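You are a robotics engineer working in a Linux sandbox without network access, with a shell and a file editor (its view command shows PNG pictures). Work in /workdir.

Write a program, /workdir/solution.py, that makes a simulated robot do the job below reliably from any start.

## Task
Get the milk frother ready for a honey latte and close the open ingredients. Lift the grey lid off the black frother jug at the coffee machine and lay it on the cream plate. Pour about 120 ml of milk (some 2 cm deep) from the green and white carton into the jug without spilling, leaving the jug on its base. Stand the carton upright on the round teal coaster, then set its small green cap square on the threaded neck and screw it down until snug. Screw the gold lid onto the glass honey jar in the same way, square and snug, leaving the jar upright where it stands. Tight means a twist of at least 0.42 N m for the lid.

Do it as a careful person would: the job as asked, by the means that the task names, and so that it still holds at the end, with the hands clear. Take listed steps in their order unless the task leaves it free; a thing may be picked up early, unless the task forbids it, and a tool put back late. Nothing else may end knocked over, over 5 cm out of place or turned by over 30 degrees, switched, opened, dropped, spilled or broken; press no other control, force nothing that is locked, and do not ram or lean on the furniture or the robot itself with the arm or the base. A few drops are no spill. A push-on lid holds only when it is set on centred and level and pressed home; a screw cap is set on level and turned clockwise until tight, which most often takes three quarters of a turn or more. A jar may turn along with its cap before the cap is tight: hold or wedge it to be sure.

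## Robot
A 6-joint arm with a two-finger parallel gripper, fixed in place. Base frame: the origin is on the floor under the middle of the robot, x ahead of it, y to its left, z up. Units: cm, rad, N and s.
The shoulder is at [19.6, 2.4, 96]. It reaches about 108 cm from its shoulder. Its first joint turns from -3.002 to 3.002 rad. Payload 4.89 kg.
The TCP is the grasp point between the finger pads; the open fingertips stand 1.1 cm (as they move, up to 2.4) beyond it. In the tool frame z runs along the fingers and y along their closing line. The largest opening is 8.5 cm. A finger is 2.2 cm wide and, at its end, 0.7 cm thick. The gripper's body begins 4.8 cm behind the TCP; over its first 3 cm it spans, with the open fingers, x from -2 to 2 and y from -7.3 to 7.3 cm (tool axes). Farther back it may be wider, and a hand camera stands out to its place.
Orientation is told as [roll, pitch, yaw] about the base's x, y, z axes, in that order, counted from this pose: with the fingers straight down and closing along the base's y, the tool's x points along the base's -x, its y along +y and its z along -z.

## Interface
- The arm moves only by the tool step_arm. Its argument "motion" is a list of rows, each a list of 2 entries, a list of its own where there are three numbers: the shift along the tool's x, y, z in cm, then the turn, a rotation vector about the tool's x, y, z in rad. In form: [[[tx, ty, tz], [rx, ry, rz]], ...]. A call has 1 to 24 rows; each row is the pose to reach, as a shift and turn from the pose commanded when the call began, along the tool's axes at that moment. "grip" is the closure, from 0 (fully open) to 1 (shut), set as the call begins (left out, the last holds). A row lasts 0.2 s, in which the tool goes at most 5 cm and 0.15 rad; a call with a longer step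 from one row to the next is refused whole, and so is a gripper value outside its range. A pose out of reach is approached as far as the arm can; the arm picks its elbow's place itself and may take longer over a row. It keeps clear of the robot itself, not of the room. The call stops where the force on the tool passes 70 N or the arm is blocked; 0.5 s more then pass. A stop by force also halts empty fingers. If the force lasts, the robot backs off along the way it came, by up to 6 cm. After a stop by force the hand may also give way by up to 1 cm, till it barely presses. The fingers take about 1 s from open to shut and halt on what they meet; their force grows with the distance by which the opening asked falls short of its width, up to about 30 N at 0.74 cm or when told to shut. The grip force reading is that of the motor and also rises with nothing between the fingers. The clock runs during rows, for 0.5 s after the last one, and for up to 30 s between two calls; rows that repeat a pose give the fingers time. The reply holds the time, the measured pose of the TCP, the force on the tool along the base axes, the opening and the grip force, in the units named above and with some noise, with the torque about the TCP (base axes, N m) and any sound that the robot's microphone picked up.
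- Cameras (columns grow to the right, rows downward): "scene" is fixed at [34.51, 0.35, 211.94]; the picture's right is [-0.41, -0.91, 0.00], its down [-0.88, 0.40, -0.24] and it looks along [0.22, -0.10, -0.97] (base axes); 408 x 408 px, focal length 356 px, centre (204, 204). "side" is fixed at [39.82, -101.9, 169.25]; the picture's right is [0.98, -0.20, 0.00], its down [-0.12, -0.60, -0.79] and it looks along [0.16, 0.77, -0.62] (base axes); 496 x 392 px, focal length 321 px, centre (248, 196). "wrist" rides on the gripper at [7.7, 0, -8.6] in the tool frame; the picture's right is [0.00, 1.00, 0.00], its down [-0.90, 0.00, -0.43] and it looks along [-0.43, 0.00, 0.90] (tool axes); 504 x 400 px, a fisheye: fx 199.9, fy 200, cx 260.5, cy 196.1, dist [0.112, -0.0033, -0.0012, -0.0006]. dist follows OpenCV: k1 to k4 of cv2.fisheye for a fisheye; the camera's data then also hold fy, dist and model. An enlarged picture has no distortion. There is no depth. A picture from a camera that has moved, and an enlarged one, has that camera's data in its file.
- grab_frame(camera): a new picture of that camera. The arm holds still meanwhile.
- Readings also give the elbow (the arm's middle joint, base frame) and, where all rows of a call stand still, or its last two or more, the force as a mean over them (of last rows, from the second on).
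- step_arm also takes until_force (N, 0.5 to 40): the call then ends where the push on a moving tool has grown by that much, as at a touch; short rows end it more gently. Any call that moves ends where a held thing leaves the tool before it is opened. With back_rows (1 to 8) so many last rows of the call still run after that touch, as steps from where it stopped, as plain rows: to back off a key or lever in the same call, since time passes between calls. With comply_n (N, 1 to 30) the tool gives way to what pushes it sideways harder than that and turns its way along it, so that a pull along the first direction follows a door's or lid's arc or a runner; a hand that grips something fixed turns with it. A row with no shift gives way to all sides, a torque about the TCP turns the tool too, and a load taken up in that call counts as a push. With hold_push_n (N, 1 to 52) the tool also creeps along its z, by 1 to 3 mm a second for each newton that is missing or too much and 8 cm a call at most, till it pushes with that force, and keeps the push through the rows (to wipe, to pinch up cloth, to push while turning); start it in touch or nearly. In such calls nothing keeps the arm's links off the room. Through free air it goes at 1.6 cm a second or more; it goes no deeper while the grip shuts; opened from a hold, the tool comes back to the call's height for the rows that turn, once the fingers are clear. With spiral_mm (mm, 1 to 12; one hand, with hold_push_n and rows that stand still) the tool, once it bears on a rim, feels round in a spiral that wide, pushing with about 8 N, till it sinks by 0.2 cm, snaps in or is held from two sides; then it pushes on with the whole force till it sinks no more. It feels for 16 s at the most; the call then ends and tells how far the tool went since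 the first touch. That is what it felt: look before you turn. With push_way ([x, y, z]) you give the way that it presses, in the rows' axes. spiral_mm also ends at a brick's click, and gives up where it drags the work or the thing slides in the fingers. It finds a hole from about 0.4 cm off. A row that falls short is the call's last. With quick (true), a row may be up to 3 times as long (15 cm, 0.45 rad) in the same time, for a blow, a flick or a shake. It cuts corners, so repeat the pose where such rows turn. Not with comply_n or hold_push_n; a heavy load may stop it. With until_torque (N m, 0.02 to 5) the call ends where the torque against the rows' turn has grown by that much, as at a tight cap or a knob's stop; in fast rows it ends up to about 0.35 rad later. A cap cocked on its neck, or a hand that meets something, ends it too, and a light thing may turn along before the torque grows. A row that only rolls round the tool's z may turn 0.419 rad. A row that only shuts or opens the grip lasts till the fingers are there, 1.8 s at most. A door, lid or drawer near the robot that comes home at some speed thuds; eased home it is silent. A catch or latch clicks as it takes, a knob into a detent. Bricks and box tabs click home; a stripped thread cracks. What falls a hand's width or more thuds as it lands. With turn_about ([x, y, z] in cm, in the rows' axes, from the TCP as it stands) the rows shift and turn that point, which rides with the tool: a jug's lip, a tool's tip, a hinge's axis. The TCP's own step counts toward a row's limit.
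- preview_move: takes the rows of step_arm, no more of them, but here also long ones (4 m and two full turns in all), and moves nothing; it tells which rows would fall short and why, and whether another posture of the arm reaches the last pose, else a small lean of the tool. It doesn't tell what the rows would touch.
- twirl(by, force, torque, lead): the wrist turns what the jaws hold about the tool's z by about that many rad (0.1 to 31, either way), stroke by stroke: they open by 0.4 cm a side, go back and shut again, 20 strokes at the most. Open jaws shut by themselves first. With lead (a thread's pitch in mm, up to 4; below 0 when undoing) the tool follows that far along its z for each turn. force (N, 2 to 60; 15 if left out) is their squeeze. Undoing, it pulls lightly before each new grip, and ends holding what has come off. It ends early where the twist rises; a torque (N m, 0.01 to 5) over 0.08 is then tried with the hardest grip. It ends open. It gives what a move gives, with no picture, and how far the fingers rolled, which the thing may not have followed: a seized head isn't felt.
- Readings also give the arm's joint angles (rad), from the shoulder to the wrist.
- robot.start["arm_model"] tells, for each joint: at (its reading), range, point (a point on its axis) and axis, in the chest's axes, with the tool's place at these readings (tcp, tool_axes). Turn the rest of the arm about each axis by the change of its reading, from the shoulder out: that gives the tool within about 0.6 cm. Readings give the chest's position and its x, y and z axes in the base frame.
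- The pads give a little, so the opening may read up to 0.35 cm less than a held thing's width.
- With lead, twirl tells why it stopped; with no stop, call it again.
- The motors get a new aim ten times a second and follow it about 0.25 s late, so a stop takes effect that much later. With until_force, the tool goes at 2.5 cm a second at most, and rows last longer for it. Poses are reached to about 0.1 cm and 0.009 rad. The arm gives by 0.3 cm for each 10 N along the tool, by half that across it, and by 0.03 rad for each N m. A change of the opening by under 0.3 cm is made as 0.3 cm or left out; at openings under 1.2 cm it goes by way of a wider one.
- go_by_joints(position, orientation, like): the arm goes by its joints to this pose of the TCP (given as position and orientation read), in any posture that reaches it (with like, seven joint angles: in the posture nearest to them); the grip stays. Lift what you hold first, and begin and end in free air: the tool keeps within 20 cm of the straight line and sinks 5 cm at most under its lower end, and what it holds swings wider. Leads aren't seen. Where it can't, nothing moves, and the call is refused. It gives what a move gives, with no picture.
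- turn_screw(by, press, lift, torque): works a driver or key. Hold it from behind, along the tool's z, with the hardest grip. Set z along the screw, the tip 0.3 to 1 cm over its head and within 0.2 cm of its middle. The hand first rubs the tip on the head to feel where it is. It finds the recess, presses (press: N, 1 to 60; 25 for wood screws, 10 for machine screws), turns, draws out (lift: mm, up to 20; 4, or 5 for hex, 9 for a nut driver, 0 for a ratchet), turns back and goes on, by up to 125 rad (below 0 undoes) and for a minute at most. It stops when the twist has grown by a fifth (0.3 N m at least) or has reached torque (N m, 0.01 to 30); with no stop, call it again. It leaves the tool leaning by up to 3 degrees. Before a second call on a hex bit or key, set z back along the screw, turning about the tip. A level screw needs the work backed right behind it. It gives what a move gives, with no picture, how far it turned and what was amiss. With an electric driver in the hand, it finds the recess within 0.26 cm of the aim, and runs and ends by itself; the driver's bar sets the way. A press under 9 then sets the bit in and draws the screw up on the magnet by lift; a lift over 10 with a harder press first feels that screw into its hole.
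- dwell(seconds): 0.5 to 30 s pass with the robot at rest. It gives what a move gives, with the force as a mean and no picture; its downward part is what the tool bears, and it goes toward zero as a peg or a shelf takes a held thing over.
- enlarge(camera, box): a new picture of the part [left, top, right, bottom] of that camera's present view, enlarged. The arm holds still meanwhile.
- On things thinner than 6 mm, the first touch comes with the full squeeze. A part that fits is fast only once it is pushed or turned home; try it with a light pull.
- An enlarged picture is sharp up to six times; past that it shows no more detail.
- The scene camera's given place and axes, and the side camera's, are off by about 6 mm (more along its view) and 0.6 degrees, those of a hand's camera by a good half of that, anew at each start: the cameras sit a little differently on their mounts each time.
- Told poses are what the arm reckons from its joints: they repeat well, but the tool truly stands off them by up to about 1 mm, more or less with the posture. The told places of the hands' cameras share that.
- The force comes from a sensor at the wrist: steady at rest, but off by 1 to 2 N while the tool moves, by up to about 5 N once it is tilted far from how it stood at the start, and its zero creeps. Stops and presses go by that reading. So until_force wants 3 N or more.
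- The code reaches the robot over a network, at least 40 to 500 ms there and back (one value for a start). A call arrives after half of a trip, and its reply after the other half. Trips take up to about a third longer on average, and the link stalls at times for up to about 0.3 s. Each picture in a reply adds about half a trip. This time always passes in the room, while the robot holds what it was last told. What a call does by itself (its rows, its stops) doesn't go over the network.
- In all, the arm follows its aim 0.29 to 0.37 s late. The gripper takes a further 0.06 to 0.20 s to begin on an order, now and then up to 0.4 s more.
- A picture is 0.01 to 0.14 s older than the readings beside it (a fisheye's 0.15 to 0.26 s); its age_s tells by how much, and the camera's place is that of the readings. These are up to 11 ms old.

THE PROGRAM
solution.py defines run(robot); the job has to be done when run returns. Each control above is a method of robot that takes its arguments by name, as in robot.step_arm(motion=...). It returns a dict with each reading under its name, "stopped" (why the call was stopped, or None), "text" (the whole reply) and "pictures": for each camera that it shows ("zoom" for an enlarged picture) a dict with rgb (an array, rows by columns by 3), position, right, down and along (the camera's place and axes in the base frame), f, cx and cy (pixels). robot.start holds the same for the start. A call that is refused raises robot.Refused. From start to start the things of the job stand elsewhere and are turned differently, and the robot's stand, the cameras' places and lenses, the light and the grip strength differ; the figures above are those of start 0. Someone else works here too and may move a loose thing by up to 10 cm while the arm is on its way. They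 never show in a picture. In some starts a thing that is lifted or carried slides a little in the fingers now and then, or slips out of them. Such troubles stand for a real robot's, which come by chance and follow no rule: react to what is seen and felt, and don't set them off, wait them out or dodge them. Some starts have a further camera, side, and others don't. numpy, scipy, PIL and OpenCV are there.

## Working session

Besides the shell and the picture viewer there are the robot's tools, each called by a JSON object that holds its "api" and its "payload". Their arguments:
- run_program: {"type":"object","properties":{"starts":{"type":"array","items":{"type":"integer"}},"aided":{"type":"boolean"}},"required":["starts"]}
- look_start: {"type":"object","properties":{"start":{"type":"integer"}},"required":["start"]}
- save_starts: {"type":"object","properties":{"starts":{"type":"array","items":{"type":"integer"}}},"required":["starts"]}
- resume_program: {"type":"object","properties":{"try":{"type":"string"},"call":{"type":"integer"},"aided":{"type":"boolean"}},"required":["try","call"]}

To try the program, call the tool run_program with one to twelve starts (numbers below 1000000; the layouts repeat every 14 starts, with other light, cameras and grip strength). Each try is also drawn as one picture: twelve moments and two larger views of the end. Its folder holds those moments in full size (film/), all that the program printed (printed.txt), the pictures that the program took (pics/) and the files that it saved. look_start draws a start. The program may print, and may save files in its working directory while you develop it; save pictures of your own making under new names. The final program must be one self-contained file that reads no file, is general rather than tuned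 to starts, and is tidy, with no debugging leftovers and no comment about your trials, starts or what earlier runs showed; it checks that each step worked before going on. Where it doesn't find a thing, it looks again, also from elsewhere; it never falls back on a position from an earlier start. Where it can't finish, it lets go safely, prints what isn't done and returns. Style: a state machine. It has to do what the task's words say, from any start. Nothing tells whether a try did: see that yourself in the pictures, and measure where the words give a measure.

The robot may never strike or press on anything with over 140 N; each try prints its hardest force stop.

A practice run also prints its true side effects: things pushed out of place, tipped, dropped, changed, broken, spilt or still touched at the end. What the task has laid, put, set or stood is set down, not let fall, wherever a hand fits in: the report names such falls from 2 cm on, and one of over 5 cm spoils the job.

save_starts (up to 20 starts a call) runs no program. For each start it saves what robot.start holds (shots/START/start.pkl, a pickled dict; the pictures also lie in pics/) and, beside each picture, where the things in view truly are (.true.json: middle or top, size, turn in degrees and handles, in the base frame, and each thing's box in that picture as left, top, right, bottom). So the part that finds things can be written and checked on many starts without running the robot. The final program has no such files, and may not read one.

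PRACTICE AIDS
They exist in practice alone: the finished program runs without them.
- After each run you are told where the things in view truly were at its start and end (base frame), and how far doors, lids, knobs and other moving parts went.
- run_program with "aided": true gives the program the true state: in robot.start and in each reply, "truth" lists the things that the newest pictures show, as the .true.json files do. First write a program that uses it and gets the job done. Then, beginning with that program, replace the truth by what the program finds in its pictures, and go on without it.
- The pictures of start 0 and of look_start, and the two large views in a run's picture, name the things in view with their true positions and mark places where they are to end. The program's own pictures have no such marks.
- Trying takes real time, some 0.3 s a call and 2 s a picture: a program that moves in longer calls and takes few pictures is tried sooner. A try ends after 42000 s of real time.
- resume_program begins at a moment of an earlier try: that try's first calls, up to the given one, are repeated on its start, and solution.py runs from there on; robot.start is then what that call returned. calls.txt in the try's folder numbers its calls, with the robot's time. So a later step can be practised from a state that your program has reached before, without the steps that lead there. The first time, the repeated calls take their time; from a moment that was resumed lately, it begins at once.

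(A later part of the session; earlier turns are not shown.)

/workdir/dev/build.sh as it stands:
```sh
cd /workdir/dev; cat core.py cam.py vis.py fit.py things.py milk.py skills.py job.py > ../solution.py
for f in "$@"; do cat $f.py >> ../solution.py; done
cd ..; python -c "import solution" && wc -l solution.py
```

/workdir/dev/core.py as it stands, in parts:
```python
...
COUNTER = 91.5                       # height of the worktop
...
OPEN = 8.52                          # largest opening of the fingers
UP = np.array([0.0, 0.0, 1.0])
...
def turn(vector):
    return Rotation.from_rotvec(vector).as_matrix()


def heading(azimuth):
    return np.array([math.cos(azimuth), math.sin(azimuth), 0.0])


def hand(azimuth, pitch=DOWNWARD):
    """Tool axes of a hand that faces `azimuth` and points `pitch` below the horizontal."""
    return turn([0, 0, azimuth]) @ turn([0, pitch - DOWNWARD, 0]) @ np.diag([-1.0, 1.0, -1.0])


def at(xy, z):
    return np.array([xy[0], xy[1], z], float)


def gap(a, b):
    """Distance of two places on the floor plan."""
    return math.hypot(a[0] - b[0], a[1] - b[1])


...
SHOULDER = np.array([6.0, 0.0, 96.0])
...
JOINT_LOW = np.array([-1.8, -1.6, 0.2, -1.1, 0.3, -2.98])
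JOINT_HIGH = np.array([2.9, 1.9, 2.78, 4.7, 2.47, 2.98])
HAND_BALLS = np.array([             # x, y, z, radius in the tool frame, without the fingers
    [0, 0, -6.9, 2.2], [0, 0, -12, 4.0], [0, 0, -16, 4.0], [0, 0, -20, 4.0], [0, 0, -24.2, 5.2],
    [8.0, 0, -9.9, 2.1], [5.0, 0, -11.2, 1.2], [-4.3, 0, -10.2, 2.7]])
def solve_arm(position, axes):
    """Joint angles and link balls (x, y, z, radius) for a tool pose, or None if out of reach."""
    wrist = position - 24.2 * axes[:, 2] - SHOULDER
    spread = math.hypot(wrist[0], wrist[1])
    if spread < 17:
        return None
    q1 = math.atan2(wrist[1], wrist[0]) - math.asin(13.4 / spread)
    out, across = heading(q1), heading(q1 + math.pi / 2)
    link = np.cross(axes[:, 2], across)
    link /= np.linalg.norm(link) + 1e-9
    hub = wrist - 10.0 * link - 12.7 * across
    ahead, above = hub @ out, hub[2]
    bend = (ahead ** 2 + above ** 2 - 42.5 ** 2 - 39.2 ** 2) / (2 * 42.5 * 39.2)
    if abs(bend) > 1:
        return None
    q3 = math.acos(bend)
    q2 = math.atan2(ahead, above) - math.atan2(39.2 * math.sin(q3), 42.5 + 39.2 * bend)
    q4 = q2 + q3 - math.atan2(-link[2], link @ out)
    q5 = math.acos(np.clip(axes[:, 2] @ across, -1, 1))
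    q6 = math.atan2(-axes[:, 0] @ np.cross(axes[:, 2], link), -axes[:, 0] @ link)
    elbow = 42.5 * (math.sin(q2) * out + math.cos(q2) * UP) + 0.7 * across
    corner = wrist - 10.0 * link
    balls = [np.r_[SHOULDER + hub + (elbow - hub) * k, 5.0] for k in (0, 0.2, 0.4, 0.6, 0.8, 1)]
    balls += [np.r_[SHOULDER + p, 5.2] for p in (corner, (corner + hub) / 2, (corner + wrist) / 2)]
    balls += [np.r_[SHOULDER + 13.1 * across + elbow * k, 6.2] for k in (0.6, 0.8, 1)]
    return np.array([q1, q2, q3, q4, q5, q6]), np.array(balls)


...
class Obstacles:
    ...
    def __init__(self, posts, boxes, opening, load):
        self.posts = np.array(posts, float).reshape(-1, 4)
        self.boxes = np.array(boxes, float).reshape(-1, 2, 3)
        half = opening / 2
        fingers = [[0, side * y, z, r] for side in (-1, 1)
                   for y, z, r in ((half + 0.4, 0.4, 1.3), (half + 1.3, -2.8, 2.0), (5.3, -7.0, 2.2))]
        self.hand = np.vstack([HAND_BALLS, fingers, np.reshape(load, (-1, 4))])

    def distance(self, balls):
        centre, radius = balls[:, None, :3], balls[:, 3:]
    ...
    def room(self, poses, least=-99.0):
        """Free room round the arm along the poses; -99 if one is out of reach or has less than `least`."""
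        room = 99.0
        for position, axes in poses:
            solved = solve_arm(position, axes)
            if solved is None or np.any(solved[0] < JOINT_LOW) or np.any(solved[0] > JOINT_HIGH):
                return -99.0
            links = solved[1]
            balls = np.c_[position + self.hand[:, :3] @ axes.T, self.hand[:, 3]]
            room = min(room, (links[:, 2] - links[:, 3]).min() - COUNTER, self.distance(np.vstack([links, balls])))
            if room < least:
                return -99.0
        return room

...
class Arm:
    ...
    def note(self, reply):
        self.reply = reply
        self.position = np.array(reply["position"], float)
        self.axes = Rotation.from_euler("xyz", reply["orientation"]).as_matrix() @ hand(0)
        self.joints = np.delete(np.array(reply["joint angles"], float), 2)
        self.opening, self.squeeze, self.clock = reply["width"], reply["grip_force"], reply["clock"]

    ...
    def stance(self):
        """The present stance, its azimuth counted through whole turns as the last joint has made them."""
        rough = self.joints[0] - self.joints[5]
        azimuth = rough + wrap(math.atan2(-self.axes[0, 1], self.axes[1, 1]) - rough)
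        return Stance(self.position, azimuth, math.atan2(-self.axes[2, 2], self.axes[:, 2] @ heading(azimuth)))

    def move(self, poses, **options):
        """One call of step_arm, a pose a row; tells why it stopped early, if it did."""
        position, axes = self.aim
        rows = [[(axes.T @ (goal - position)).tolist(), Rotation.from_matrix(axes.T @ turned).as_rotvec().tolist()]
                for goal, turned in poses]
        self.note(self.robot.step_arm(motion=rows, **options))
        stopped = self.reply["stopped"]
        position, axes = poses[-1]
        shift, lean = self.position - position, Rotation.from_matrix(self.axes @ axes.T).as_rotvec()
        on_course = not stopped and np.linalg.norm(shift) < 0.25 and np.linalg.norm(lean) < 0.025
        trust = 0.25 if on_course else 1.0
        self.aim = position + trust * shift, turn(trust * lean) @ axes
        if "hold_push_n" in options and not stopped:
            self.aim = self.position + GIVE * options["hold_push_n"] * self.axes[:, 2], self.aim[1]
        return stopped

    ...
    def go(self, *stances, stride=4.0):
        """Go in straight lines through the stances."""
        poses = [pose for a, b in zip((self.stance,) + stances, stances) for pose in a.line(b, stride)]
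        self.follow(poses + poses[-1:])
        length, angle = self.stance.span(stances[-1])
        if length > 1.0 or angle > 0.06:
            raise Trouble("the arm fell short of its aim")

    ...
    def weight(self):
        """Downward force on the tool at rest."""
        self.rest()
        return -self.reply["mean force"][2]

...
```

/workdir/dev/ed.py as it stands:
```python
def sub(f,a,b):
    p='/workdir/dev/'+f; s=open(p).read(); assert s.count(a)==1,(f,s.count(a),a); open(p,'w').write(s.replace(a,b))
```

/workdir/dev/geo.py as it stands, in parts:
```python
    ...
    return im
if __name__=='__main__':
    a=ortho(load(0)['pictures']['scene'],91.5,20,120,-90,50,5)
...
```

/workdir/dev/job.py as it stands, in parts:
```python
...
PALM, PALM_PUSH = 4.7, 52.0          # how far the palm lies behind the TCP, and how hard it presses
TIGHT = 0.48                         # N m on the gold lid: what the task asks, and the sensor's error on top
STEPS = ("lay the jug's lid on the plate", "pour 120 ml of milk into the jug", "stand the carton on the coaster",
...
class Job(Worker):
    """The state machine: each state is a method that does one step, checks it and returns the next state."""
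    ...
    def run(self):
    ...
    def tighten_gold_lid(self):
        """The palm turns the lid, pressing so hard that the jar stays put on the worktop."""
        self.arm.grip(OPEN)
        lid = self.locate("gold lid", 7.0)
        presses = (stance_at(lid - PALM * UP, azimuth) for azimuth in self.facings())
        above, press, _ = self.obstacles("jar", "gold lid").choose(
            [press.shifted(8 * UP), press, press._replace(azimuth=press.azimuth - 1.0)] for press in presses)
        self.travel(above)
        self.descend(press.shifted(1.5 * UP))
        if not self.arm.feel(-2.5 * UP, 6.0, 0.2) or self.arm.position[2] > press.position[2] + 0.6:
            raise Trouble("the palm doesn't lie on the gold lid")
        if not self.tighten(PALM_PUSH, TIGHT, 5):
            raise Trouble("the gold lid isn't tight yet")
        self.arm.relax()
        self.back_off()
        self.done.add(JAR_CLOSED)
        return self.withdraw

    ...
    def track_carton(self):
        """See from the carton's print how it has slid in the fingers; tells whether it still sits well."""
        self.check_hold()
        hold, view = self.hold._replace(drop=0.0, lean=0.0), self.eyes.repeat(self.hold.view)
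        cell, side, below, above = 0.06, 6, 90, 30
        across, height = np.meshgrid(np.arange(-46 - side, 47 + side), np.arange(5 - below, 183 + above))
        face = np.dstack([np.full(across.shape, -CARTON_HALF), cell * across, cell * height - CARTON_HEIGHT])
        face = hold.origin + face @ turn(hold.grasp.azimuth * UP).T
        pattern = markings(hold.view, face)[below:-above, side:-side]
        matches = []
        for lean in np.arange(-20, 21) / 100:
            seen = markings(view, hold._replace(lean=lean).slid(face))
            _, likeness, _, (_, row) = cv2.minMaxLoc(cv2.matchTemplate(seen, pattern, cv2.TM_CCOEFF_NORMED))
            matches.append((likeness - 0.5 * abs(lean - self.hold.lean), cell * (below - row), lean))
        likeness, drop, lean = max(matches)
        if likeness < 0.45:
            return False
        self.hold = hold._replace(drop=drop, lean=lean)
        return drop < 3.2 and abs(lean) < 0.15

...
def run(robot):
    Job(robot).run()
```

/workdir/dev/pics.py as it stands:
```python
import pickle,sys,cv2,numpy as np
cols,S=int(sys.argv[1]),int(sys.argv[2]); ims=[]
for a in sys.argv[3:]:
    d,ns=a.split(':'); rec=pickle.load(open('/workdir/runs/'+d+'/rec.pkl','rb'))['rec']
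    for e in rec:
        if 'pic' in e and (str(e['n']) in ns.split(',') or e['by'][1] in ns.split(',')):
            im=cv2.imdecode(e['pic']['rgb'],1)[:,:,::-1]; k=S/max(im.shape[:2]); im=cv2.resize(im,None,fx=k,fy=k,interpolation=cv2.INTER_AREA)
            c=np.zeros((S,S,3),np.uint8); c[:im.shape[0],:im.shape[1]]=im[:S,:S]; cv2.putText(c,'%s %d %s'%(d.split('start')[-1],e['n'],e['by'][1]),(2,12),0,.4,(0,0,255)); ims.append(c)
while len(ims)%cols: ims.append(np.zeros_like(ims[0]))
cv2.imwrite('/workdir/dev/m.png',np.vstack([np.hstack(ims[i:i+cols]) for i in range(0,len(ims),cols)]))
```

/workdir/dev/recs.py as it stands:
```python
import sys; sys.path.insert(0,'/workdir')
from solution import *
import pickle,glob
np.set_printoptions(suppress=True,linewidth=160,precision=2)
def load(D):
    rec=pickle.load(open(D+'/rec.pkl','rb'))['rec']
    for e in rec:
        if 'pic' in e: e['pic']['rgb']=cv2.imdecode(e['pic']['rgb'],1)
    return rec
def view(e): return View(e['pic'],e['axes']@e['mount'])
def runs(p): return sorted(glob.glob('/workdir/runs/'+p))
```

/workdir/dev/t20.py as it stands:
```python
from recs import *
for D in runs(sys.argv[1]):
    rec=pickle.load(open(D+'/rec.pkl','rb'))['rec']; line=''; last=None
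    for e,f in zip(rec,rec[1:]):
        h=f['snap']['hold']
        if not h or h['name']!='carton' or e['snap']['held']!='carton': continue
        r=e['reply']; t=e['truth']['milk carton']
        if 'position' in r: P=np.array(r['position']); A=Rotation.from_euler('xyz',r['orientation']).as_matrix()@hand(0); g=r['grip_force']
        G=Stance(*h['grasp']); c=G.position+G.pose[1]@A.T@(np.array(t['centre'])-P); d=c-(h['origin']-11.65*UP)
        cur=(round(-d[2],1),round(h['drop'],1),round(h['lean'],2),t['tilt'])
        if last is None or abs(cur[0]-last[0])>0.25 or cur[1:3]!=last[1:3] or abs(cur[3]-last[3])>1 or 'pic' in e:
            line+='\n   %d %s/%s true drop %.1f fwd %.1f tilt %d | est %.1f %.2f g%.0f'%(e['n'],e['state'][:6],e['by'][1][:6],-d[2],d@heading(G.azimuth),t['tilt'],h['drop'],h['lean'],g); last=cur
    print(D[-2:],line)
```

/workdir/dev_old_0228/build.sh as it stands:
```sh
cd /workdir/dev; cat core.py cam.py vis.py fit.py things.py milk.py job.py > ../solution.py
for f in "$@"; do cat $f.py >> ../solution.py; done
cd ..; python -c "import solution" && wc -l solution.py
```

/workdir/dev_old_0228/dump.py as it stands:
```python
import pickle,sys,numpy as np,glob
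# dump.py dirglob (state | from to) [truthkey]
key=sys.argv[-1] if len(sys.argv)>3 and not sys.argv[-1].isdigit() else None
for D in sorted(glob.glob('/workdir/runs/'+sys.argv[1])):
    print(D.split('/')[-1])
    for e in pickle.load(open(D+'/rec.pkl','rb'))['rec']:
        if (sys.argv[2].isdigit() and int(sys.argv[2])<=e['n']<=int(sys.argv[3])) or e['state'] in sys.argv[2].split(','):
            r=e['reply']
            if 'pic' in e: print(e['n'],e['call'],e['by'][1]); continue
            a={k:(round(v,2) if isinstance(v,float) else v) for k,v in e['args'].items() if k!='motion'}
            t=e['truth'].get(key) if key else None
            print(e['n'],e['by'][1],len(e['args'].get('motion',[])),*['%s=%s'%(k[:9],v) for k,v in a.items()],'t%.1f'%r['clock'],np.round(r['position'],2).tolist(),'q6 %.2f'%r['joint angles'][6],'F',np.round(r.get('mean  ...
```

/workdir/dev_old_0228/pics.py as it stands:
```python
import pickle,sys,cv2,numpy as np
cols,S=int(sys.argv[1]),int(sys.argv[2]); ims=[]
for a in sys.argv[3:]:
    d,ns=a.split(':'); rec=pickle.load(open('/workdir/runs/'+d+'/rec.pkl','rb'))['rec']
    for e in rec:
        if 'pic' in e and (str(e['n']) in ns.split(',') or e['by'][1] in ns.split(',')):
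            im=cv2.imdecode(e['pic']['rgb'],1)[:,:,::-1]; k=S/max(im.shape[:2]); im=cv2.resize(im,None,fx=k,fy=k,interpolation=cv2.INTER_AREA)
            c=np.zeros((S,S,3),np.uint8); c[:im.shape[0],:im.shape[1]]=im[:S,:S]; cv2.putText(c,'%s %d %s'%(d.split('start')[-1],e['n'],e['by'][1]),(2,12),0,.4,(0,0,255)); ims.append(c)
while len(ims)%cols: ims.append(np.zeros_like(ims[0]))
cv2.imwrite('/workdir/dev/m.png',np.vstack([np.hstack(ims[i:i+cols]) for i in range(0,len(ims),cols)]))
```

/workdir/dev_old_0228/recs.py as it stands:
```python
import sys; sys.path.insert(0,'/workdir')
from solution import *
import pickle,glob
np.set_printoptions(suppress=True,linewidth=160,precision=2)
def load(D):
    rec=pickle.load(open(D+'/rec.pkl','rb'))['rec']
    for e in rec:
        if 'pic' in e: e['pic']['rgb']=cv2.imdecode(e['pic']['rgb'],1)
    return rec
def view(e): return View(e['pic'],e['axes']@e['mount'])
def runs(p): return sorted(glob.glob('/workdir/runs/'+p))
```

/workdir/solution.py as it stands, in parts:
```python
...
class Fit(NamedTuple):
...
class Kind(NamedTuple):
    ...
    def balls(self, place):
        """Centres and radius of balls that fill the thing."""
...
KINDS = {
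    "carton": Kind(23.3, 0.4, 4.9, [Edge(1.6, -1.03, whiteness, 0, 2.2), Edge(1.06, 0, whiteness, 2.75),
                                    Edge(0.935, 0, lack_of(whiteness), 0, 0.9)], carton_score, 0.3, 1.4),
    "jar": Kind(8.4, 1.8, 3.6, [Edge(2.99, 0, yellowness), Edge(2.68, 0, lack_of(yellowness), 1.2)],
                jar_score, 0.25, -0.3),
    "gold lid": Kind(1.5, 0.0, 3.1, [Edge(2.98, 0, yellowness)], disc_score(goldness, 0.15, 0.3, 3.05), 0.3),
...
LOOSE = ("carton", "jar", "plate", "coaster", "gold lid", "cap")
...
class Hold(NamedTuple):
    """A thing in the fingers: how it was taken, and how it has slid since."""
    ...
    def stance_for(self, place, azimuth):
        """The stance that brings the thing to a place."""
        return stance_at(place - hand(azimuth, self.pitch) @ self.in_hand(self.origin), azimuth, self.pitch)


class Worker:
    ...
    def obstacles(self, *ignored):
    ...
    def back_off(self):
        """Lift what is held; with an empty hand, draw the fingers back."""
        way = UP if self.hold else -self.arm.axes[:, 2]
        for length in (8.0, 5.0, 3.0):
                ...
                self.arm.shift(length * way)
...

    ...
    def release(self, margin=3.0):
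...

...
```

```bash
cd /workdir/dev && python t20.py 019_start41; python dump.py 019_start41 76 97 'milk carton' | cut -c1-150; python pics.py 5 270 019_start41:59,76,79,82,85
```

```text
41 
   60 take_c/shift true drop -0.0 fwd -0.1 tilt 0 | est 0.0 0.00 g20
   70 pour/repeat true drop -0.0 fwd -0.1 tilt 1 | est -0.0 0.00 g20
   73 pour/repeat true drop 0.0 fwd -0.1 tilt 1 | est -0.0 0.00 g21
   76 pour/repeat true drop -0.0 fwd -0.1 tilt 1 | est -0.0 0.00 g20
   78 recove/shift true drop 1.7 fwd -0.4 tilt 9 | est -0.0 0.00 g30
   79 pour/repeat true drop 1.7 fwd -0.4 tilt 9 | est 0.9 -0.24 g30
   80 stand_/repeat true drop 1.9 fwd -0.4 tilt 4 | est 0.9 -0.22 g30
   82 recove/shift true drop 2.8 fwd -0.2 tilt 5 | est 0.9 -0.22 g20
   83 stand_/repeat true drop 2.8 fwd -0.2 tilt 4 | est 3.3 -0.13 g20
   85 stand_/repeat true drop 3.0 fwd -0.2 tilt 3 | est 2.9 -0.05 g15
   87 stand_/repeat true drop 3.0 fwd -0.2 tilt 3 | est 2.9 -0.05 g15
   89 stand_/repeat true drop 3.0 fwd -0.2 tilt 3 | est 2.9 -0.05 g15
   91 give_u/go true drop 2.9 fwd -0.1 tilt 1 | est 2.9 -0.05 g16
019_start41
76 pic repeat
77 relax 2 t124.7 | 39.84 -31.40 125.46 q2.75 F 0.1 -1.6 -6.3 T-0.32 w6.59 g20 d-0.00   | 39.3 -31.4 125.1 y2 t1
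78 shift 9 t126.8 | 40.08 -32.14 130.61 q2.69 F 3.7 -15.4 -12.5 T-0.07 w6.88 g30 d-0.00 STOP8 arm was  | 39.8 -31.9 128.5 y1 t9
79 pic repeat
80 pic repeat
81 relax 2 t128.9 | 40.09 -32.03 130.77 q2.70 F 0.1 -1.2 -5.9 T-0.24 w6.55 g15 d0.90   | 39.8 -32.0 128.3 y2 t3
82 shift 5 t130.3 | 40.38 -32.65 132.10 q2.69 F 2.2 -7.0 -7.5 T-0.43 w6.62 g20 d0.90 STOP4 arm was  | 40.0 -32.5 128.9 y1 t5
83 pic repeat
84 relax 2 t132.9 | 40.25 -32.41 132.26 q2.71 F -0.1 -1.2 0.0 T-0.25 w6.55 g15 d3.30   | 39.9 -32.4 128.9 y1 t3
85 pic repeat
86 relax 2 t134.7 | 40.25 -32.41 132.26 q2.71 F -0.2 -1.2 0.1 T-0.23 w6.55 g15 d2.90   | 39.9 -32.4 128.9 y1 t3
87 pic repeat
88 relax 2 t136.3 | 40.25 -32.41 132.26 q2.71 F -0.2 -1.2 0.0 T-0.23 w6.55 g15 d2.90   | 39.9 -32.4 128.9 y1 t3
89 pic repeat
90 relax 2 t138.0 | 40.25 -32.41 132.26 q2.71 F -0.2 -1.2 0.1 T-0.21 w6.55 g15 d2.90   | 39.9 -32.4 128.9 y1 t3
91 go 8 t140.3 | 39.61 -31.49 113.40 q2.90 F 0.4 -1.9 0.5 T-0.26 w6.55 g16 d2.90   | 39.3 -31.4 110.1 y-22 t1
92 go 5 t142.0 | 39.60 -31.51 109.87 q2.90 F 0.5 -2.0 0.5 T-0.25 w6.55 g15 d2.90   | 39.3 -31.4 106.6 y-22 t1
93 feel 22 force=4.5 t146.0 | 39.61 -31.50 106.51 q2.90 F -0.1 -2.0 0.6 T-0.20 w6.55 g15 d2.90 STOP17 force on  | 39.3 -31.4 103.2 y-22 t1
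94 grip 2 grip=0.0 t148.4 | 39.59 -31.53 106.41 q2.90 F 0.5 -1.7 0.8 T-0.22 w8.51 g0    | 39.2 -31.4 103.1 y-22 t0
95 shift 9 t150.9 | 46.05 -34.06 110.27 q2.92 F 0.2 -1.8 0.1 T-0.27 w8.51 g0    | 39.2 -31.4 103.1 y-22 t0
96 go 22 t156.0 | 45.47 -23.91 126.37 q0.96 F -0.9 0.5 0.3 T0.03 w8.51 g0    | 39.2 -31.4 103.1 y-22 t0
97 go 16 t159.9 | 44.97 -15.08 131.97 q-0.69 F 0.1 -0.1 0.1 T0.00 w8.51 g0    | 39.2 -31.4 103.1 y-22 t0
```

View /workdir/dev/m.png

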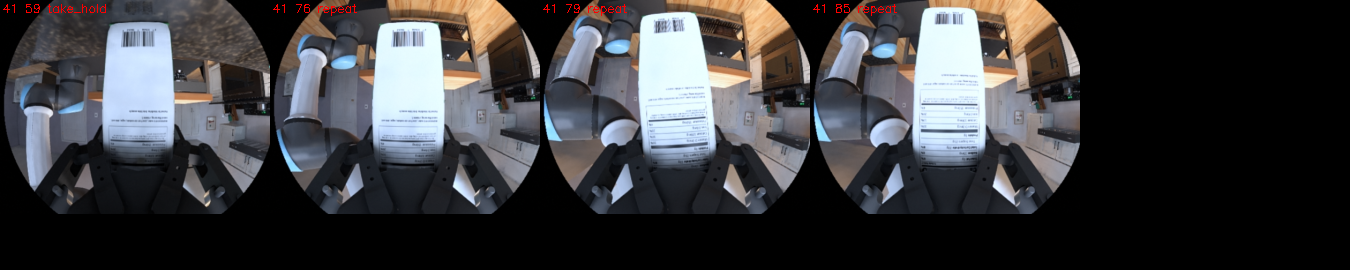

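```bash
cd /workdir/dev && python - <<'EOF'
from ed import sub
sub('job.py','likeness - 0.5 * abs(','likeness - 2.0 * abs(')
sub('core.py','''        self.hand = np.vstack([HAND_BALLS, fingers, np.reshape(load, (-1, 4))])
''','''        self.hand = np.vstack([HAND_BALLS, fingers, np.reshape(load, (-1, 4))])
        self.load = slice(len(HAND_BALLS) + len(fingers), None)
''')
sub('core.py','''            room = min(room, (links[:, 2] - links[:, 3]).min() - COUNTER, self.distance(np.vstack([links, balls])))
''','''            load = balls[self.load, None]
            to_arm = np.linalg.norm(load[..., :3] - links[:, :3], axis=2) - load[..., 3] - links[:, 3]
            room = min(room, (links[:, 2] - links[:, 3]).min() - COUNTER, to_arm.min(initial=99.0),
                       self.distance(np.vstack([links, balls])))
''')
sub('job.py','''        self.back_off()
        fetch =''','''        if self.obstacles().room([self.arm.stance.pose]) < 2.0:
            self.back_off()
        fetch =''')
EOF
sh build.sh; cat > mock.py <<'EOF'
# kinematic mock: checks that planning works for all layouts, yaws and displaced things
import sys,time,pickle,io,contextlib; sys.path.insert(0,'/workdir')
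import solution as S
from solution import *
L=pickle.load(open('/workdir/dev/layouts.pkl','rb'))
class Refused(Exception): pass
class Robot:
    Refused=Refused
    def __init__(s):
        s.P=np.array([26.05,-36.98,137.78]); s.A=hand(0); s.w=OPEN; s.t=0; s.start=s.reply(None); s.q6=-1.4; s.want=None
    def reply(s,stopped):
        q=solve_arm(s.P,s.A); assert q is not None,('out of reach',s.P); q=q[0]
        return dict(position=s.P.copy(),orientation=Rotation.from_matrix(s.A@hand(0).T).as_euler('xyz'),width=s.w,grip_force=22,clock=s.t,stopped=stopped,wrist_force=[0,0,0],torque=[0,0,0.6],**{'joint angles':np.insert(q,2,0),'mean force':[0,0,0]})
    def step_arm(s,motion,grip=None,**k):
        assert 1<=len(motion)<=24,len(motion); P,A=s.P,s.A; lp,lA=P,A
        for t,r in motion:
            p,a=P+A@t,A@turn(r)
            assert np.linalg.norm(p-lp)<5 and Rotation.from_matrix(lA.T@a).magnitude()<0.15,('step',np.linalg.norm(p-lp),Rotation.from_matrix(lA.T@a).magnitude()); lp,lA=p,a
            q=solve_arm(p,a); assert q is not None,('reach',p)
            if np.any(q[0]<JOINT_LOW-.04) or np.any(q[0]>JOINT_HIGH+.06): print('   joint limit',np.round(q[0],2),JOB.state)
            if JOB.free and JOB.state not in('pour',):
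                r=JOB.obstacles().room([(p,a)]); JOB.least=min(JOB.least,r) if r>-90 else JOB.least
        s.P,s.A=lp,lA; s.t+=0.2*len(motion)+0.8
        if 'hold_push_n' in k: s.P=P
        if grip is not None: s.w=OPEN*(1-grip)
        return s.reply(None)
class FakeEyes:
    def __init__(s,arm): pass
    def view(s,*a): return None
    def zoom(s,*a): return type('V',(),{'picture':None})
    def calibrate(s,shots,neck,e): return neck
S.Eyes=FakeEyes; S.GIVE=0
S.face_contrast=lambda *a: 9; S.milk_in_jug=lambda *a:120.; S.square_yaw=lambda *a: JOB.yaw
S.fit_outline=lambda v,g,*a: Fit(g,1,0)
class M(Job):
    free=False; least=99; state=''
    def travel(s,goal):
        s.free=True
        try: Job.travel(s,goal)
        finally: s.free=False
    def search(s,name,views): return s.true[name].copy()
    def spot(s,name): return True
    def confirm(s,name): return s.places[name]
    def take_hold(s,name,width): s.arm.robot.w=s.arm.opening=width; s.hold=Hold(name,width,s.arm.stance,s.places[name].copy(),None)
    def holding(s): return True
    def squeeze_carton(s): pass
    def track_carton(s): s.in_carton=s.fill; s.hold=s.hold._replace(drop=s.drop,lean=-0.03*s.drop); return True
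    def track_top(s,t): pass
    def meter(s,w): return 3
    def descend(s,st): s.arm.go(st)
    def set_down(s,place,az):
        s.arm.go(s.hold.stance_for(place,az)); s.release(); s.back_off()
    def set_on(s,top,rim,az): s.arm.go(s.hold.stance_for(rim-top.entry*UP,az))
    def turn_down(s,top,push,start,end):
        if start-end<5: s.notes.append('short stroke '+top.name)
        s.arm.go(s.arm.stance._replace(azimuth=max(end,start-4.7))); return True
    def tighten_gold_lid(s):
        feel=s.arm.feel; s.arm.feel=lambda sh,*a:(feel(sh*.6,*a),True)[1]; return Job.tighten_gold_lid(s)
def trial(k,seed,moved):
    global JOB
    rng=np.random.default_rng(seed); l=L[k]; JOB=j=M(Robot()); j.notes=[]
    j.true={n:at(l[m],KINDS[n].floor+KINDS[n].depth) for n,m in {'carton':'carton','jar':'jar','gold lid':'gold','cap':'cap','plate':'plate','coaster':'coaster','jug lid':'jug'}.items()}
    j.yaw=math.radians(l['yaw'])%(math.pi/2); j.fill=rng.uniform(600,840); j.drop=rng.choice([0,0,1.5,3]); what=''
    if moved:
        for _ in range(99):
            n=rng.choice(LOOSE); p=j.true[n]+rng.uniform(4,10)*heading(rng.uniform(0,6.3))
            if all(gap(p,q)>KINDS[n].radius+KINDS[m].radius+2 for m,q in j.true.items() if m!=n) and p[0]>j.true['jug lid'][0]-38+KINDS[n].radius and p[1]<j.true['jug lid'][1]-8-KINDS[n].radius and p[1]>-68 and p[0]<j.true['jug lid'][0]+30-KINDS[n].radius: j.true[n]=p; what='%s>%.0f,%.0f'%(n,*p[:2]); break
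        j.yaw=rng.uniform(0,math.pi/2)
    out=io.StringIO(); t=time.time()
    with contextlib.redirect_stdout(out):
        try: j.run()
        except AssertionError as e: print('ASSERT',e)
    lines=list(dict.fromkeys(out.getvalue().splitlines()))
    if not moved or lines[:-1] or 'Done' not in lines[-1] or j.notes or j.least<0.3: print(k,seed,what,'t %.0f cpu %.1f least %.1f'%(j.arm.clock,time.time()-t,j.least),j.notes,' | '.join(x[:60] for x in lines[:3]),flush=True)
if __name__=='__main__':
    for seed in range(int(sys.argv[1]),int(sys.argv[2])):
        for k in sorted(L): trial(k,seed*100+k,seed>0)
EOF
OMP_NUM_THREADS=1 python mock.py 0 1
```

```text
1470 solution.py
0 0  t 254 cpu 1.8 least 1.7 [] Done, with 120 ml in the jug.
1 1  t 251 cpu 1.7 least 1.3 [] Done, with 120 ml in the jug.
2 2  t 250 cpu 1.6 least 1.2 [] Done, with 120 ml in the jug.
3 3  t 252 cpu 1.3 least 1.2 [] Done, with 120 ml in the jug.
4 4  t 248 cpu 1.3 least 1.6 [] Done, with 120 ml in the jug.
5 5  t 254 cpu 1.4 least 1.2 [] Done, with 120 ml in the jug.
6 6  t 252 cpu 1.4 least 1.3 [] Done, with 120 ml in the jug.
7 7  t 249 cpu 1.4 least 1.6 [] Done, with 120 ml in the jug.
8 8  t 258 cpu 1.4 least 1.2 [] Done, with 120 ml in the jug.
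9 9  t 248 cpu 1.4 least 1.4 [] Done, with 120 ml in the jug.
10 10  t 254 cpu 1.6 least 1.2 [] Done, with 120 ml in the jug.
11 11  t 252 cpu 1.4 least 1.6 [] Done, with 120 ml in the jug.
12 12  t 251 cpu 1.3 least 1.6 [] Done, with 120 ml in the jug.
13 13  t 259 cpu 1.4 least 1.3 [] Done, with 120 ml in the jug.
```

```bash
cd /workdir/dev; (OMP_NUM_THREADS=1 python mock.py 1 12 > /tmp/m1.txt 2>&1 & OMP_NUM_THREADS=1 python mock.py 12 23 > /tmp/m2.txt 2>&1; wait); cat /tmp/m1.txt /tmp/m2.txt | cut -c1-230
```

```text
5 205 jar>69,10 t 254 cpu 1.6 least 1.3 ['short stroke gold lid'] Done, with 120 ml in the jug.
9 309 jar>68,3 t 247 cpu 1.8 least 1.2 ['short stroke gold lid'] Done, with 120 ml in the jug.
11 411 cap>50,-35 t 157 cpu 1.0 least 1.2 [] take_cap: there is no room for the hand | Not done: screw the cap onto the carton; screw the gold lid 
8 508 jar>79,3 t 248 cpu 1.7 least 1.2 ['short stroke gold lid'] Done, with 120 ml in the jug.
9 509 jar>66,7 t 250 cpu 1.9 least 1.2 ['short stroke gold lid'] Done, with 120 ml in the jug.
0 600 carton>63,-28 t 79 cpu 2.6 least 2.7 [] take_carton: there is no free way for the arm | Not done: pour 120 ml of milk into the jug; stand the carton
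2 702 jar>87,-9 t 249 cpu 1.7 least 1.5 ['short stroke gold lid'] Done, with 120 ml in the jug.
8 908 coaster>52,-67 t 244 cpu 1.8 least 1.2 [] screw_cap: there is no room for the hand | Not done: screw the cap onto the carton; screw the gold lid 
5 1405 jar>67,12 t 254 cpu 1.7 least 1.3 ['short stroke gold lid'] Done, with 120 ml in the jug.
7 1707 plate>94,-38 t 74 cpu 0.5 least 3.6 [] lay_jug_lid: there is no room for the hand | Not done: lay the jug's lid on the plate; pour 120 ml of mil
13 1713 coaster>49,-66 t 267 cpu 1.8 least 1.2 [] screw_cap: there is no room for the hand | Not done: screw the cap onto the carton; screw the gold lid 
11 2011 jar>62,10 t 249 cpu 1.5 least 1.7 ['short stroke gold lid'] Done, with 120 ml in the jug.
13 2213 plate>80,-49 t 77 cpu 0.7 least 3.6 [] lay_jug_lid: there is no room for the hand | Not done: lay the jug's lid on the plate; pour 120 ml of mil
```

```bash
cd /workdir/dev && cat > t24.py <<'EOF'
import mock,traceback
from mock import *
def spy(n):
    f=getattr(M,n)
    def g(s,*a,**k):
        try: return f(s,*a,**k)
        except Trouble as e:
            if not getattr(s,'said',0): s.said=1; print('  ',n,np.round(a[0][0] if n=='travel' else a[0],1),[round(x,2) for x in a[0][1:]] if n=='travel' else a[1:],'from',np.round(s.arm.position),round(s.arm.stance.azimuth,2),{k:np.round(v[:2]).tolist() for k,v in s.places.items()})
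            raise
    setattr(M,n,g)
for n in('travel','hover','carry_over'): spy(n)
for k,s in((0,600),(7,1707),(13,2213)): trial(k,s,True)
print({k:(np.round(l['plate']).tolist(),round(gap(l['plate'],SHOULDER)),round(gap(l['coaster'],SHOULDER)),round(gap(l['jar'],SHOULDER))) for k,l in L.items()})
EOF
python t24.py
```

```text
0 600 carton>63,-28 t 79 cpu 2.7 least 2.7 []    travel [ 62.7 -28.  123.8] [np.float64(1.14), 1.57] from  | take_carton: there is no free way for the arm | Not done: pour 120 ml of milk into the jug; stand the carton
7 1707 plate>94,-38 t 74 cpu 0.6 least 3.6 []    carry_over [ 94.3 -37.9  92.8] (None, 'plate') from [ 91. | lay_jug_lid: there is no room for the hand | Not done: lay the jug's lid on the plate; pour 120 ml of mil
13 2213 plate>80,-49 t 77 cpu 0.7 least 3.6 []    carry_over [ 80.2 -48.7  92.8] (None, 'plate') from [ 80. | lay_jug_lid: there is no room for the hand | Not done: lay the jug's lid on the plate; pour 120 ml of mil
{1: ([88.0, -35.0], 89, 58, 66), 3: ([80.0, -29.0], 80, 58, 60), 0: ([83.0, -35.0], 85, 69, 75), 2: ([72.0, -46.0], 80, 66, 76), 4: ([90.0, -41.0], 93, 67, 80), 5: ([83.0, -42.0], 87, 72, 60), 6: ([75.0, -34.0], 77, 60, 68), 7: ([90.0, -34.0], 90, 58, 60), 8: ([86.0, -33.0], 86, 72, 68), 9: ([85.0, -38.0], 88, 57, 56), 10: ([69.0, -34.0], 72, 67, 75), 11: ([85.0, -36.0], 87, 64, 56), 12: ([69.0, -47.0], 79, 57, 71), 13: ([78.0, -45.0], 85, 70, 54)}
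```

```bash
cd /workdir && ls && ls dev && wc -l dev/*.py solution.py
```

```text
dev
dev_old_0228
pics
runs
shots
solution.py
start0
build.sh
cam.py
collect.py
core.py
debug.py
dump.py
e1.py
e2.py
e3.py
e4.py
e5.py
e6.py
e7.py
e8.py
e9.py
ed.py
fit.py
geo.py
job.py
layouts.pkl
lib0.py
m.png
milk.py
mock.py
mont.py
nopour.py
pics.py
pourlib.py
recs.py
resume.py
showrec.py
skills.py
slide.py
t1.py
t10.py
t11.py
t12.py
t13.py
t14.py
t15.py
t16.py
t17.py
t18.py
t19.py
t2.py
t20.py
t21.py
t22.py
t23.py
t24.py
t3.py
t4.py
t5.py
t6.py
t7.py
t8.py
t9.py
things.py
tile.py
tplan.py
vis.py
x1.py
x2.py
x3.py
    42 dev/cam.py
    47 dev/collect.py
   358 dev/core.py
    59 dev/debug.py
    14 dev/dump.py
    29 dev/e1.py
    29 dev/e2.py
    28 dev/e3.py
    35 dev/e4.py
    30 dev/e5.py
    18 dev/e6.py
    21 dev/e7.py
    14 dev/e8.py
     8 dev/e9.py
     2 dev/ed.py
   110 dev/fit.py
    18 dev/geo.py
   446 dev/job.py
    74 dev/lib0.py
    51 dev/milk.py
    77 dev/mock.py
    11 dev/mont.py
     3 dev/nopour.py
    10 dev/pics.py
    12 dev/pourlib.py
    11 dev/recs.py
    20 dev/resume.py
    10 dev/showrec.py
   240 dev/skills.py
    16 dev/slide.py
    15 dev/t1.py
    21 dev/t10.py
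    18 dev/t11.py
    14 dev/t12.py
    22 dev/t13.py
    20 dev/t14.py
    33 dev/t15.py
    19 dev/t16.py
     8 dev/t17.py
     8 dev/t18.py
    23 dev/t19.py
     3 dev/t2.py
    13 dev/t20.py
    13 dev/t21.py
     9 dev/t22.py
    15 dev/t23.py
    13 dev/t24.py
    18 dev/t3.py
    16 dev/t4.py
    35 dev/t5.py
    15 dev/t6.py
    18 dev/t7.py
    11 dev/t8.py
    17 dev/t9.py
   103 dev/things.py
    11 dev/tile.py
    18 dev/tplan.py
   120 dev/vis.py
    17 dev/x1.py
    10 dev/x2.py
    16 dev/x3.py
  1470 solution.py
  4005 total
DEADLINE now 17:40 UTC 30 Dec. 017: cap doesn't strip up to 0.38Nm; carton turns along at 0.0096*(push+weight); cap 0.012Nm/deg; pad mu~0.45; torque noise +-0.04
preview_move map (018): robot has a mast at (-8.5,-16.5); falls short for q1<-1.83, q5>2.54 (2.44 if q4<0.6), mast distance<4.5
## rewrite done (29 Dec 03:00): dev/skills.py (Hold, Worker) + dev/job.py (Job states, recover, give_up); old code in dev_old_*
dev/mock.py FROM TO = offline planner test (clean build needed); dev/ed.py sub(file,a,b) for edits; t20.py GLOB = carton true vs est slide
```

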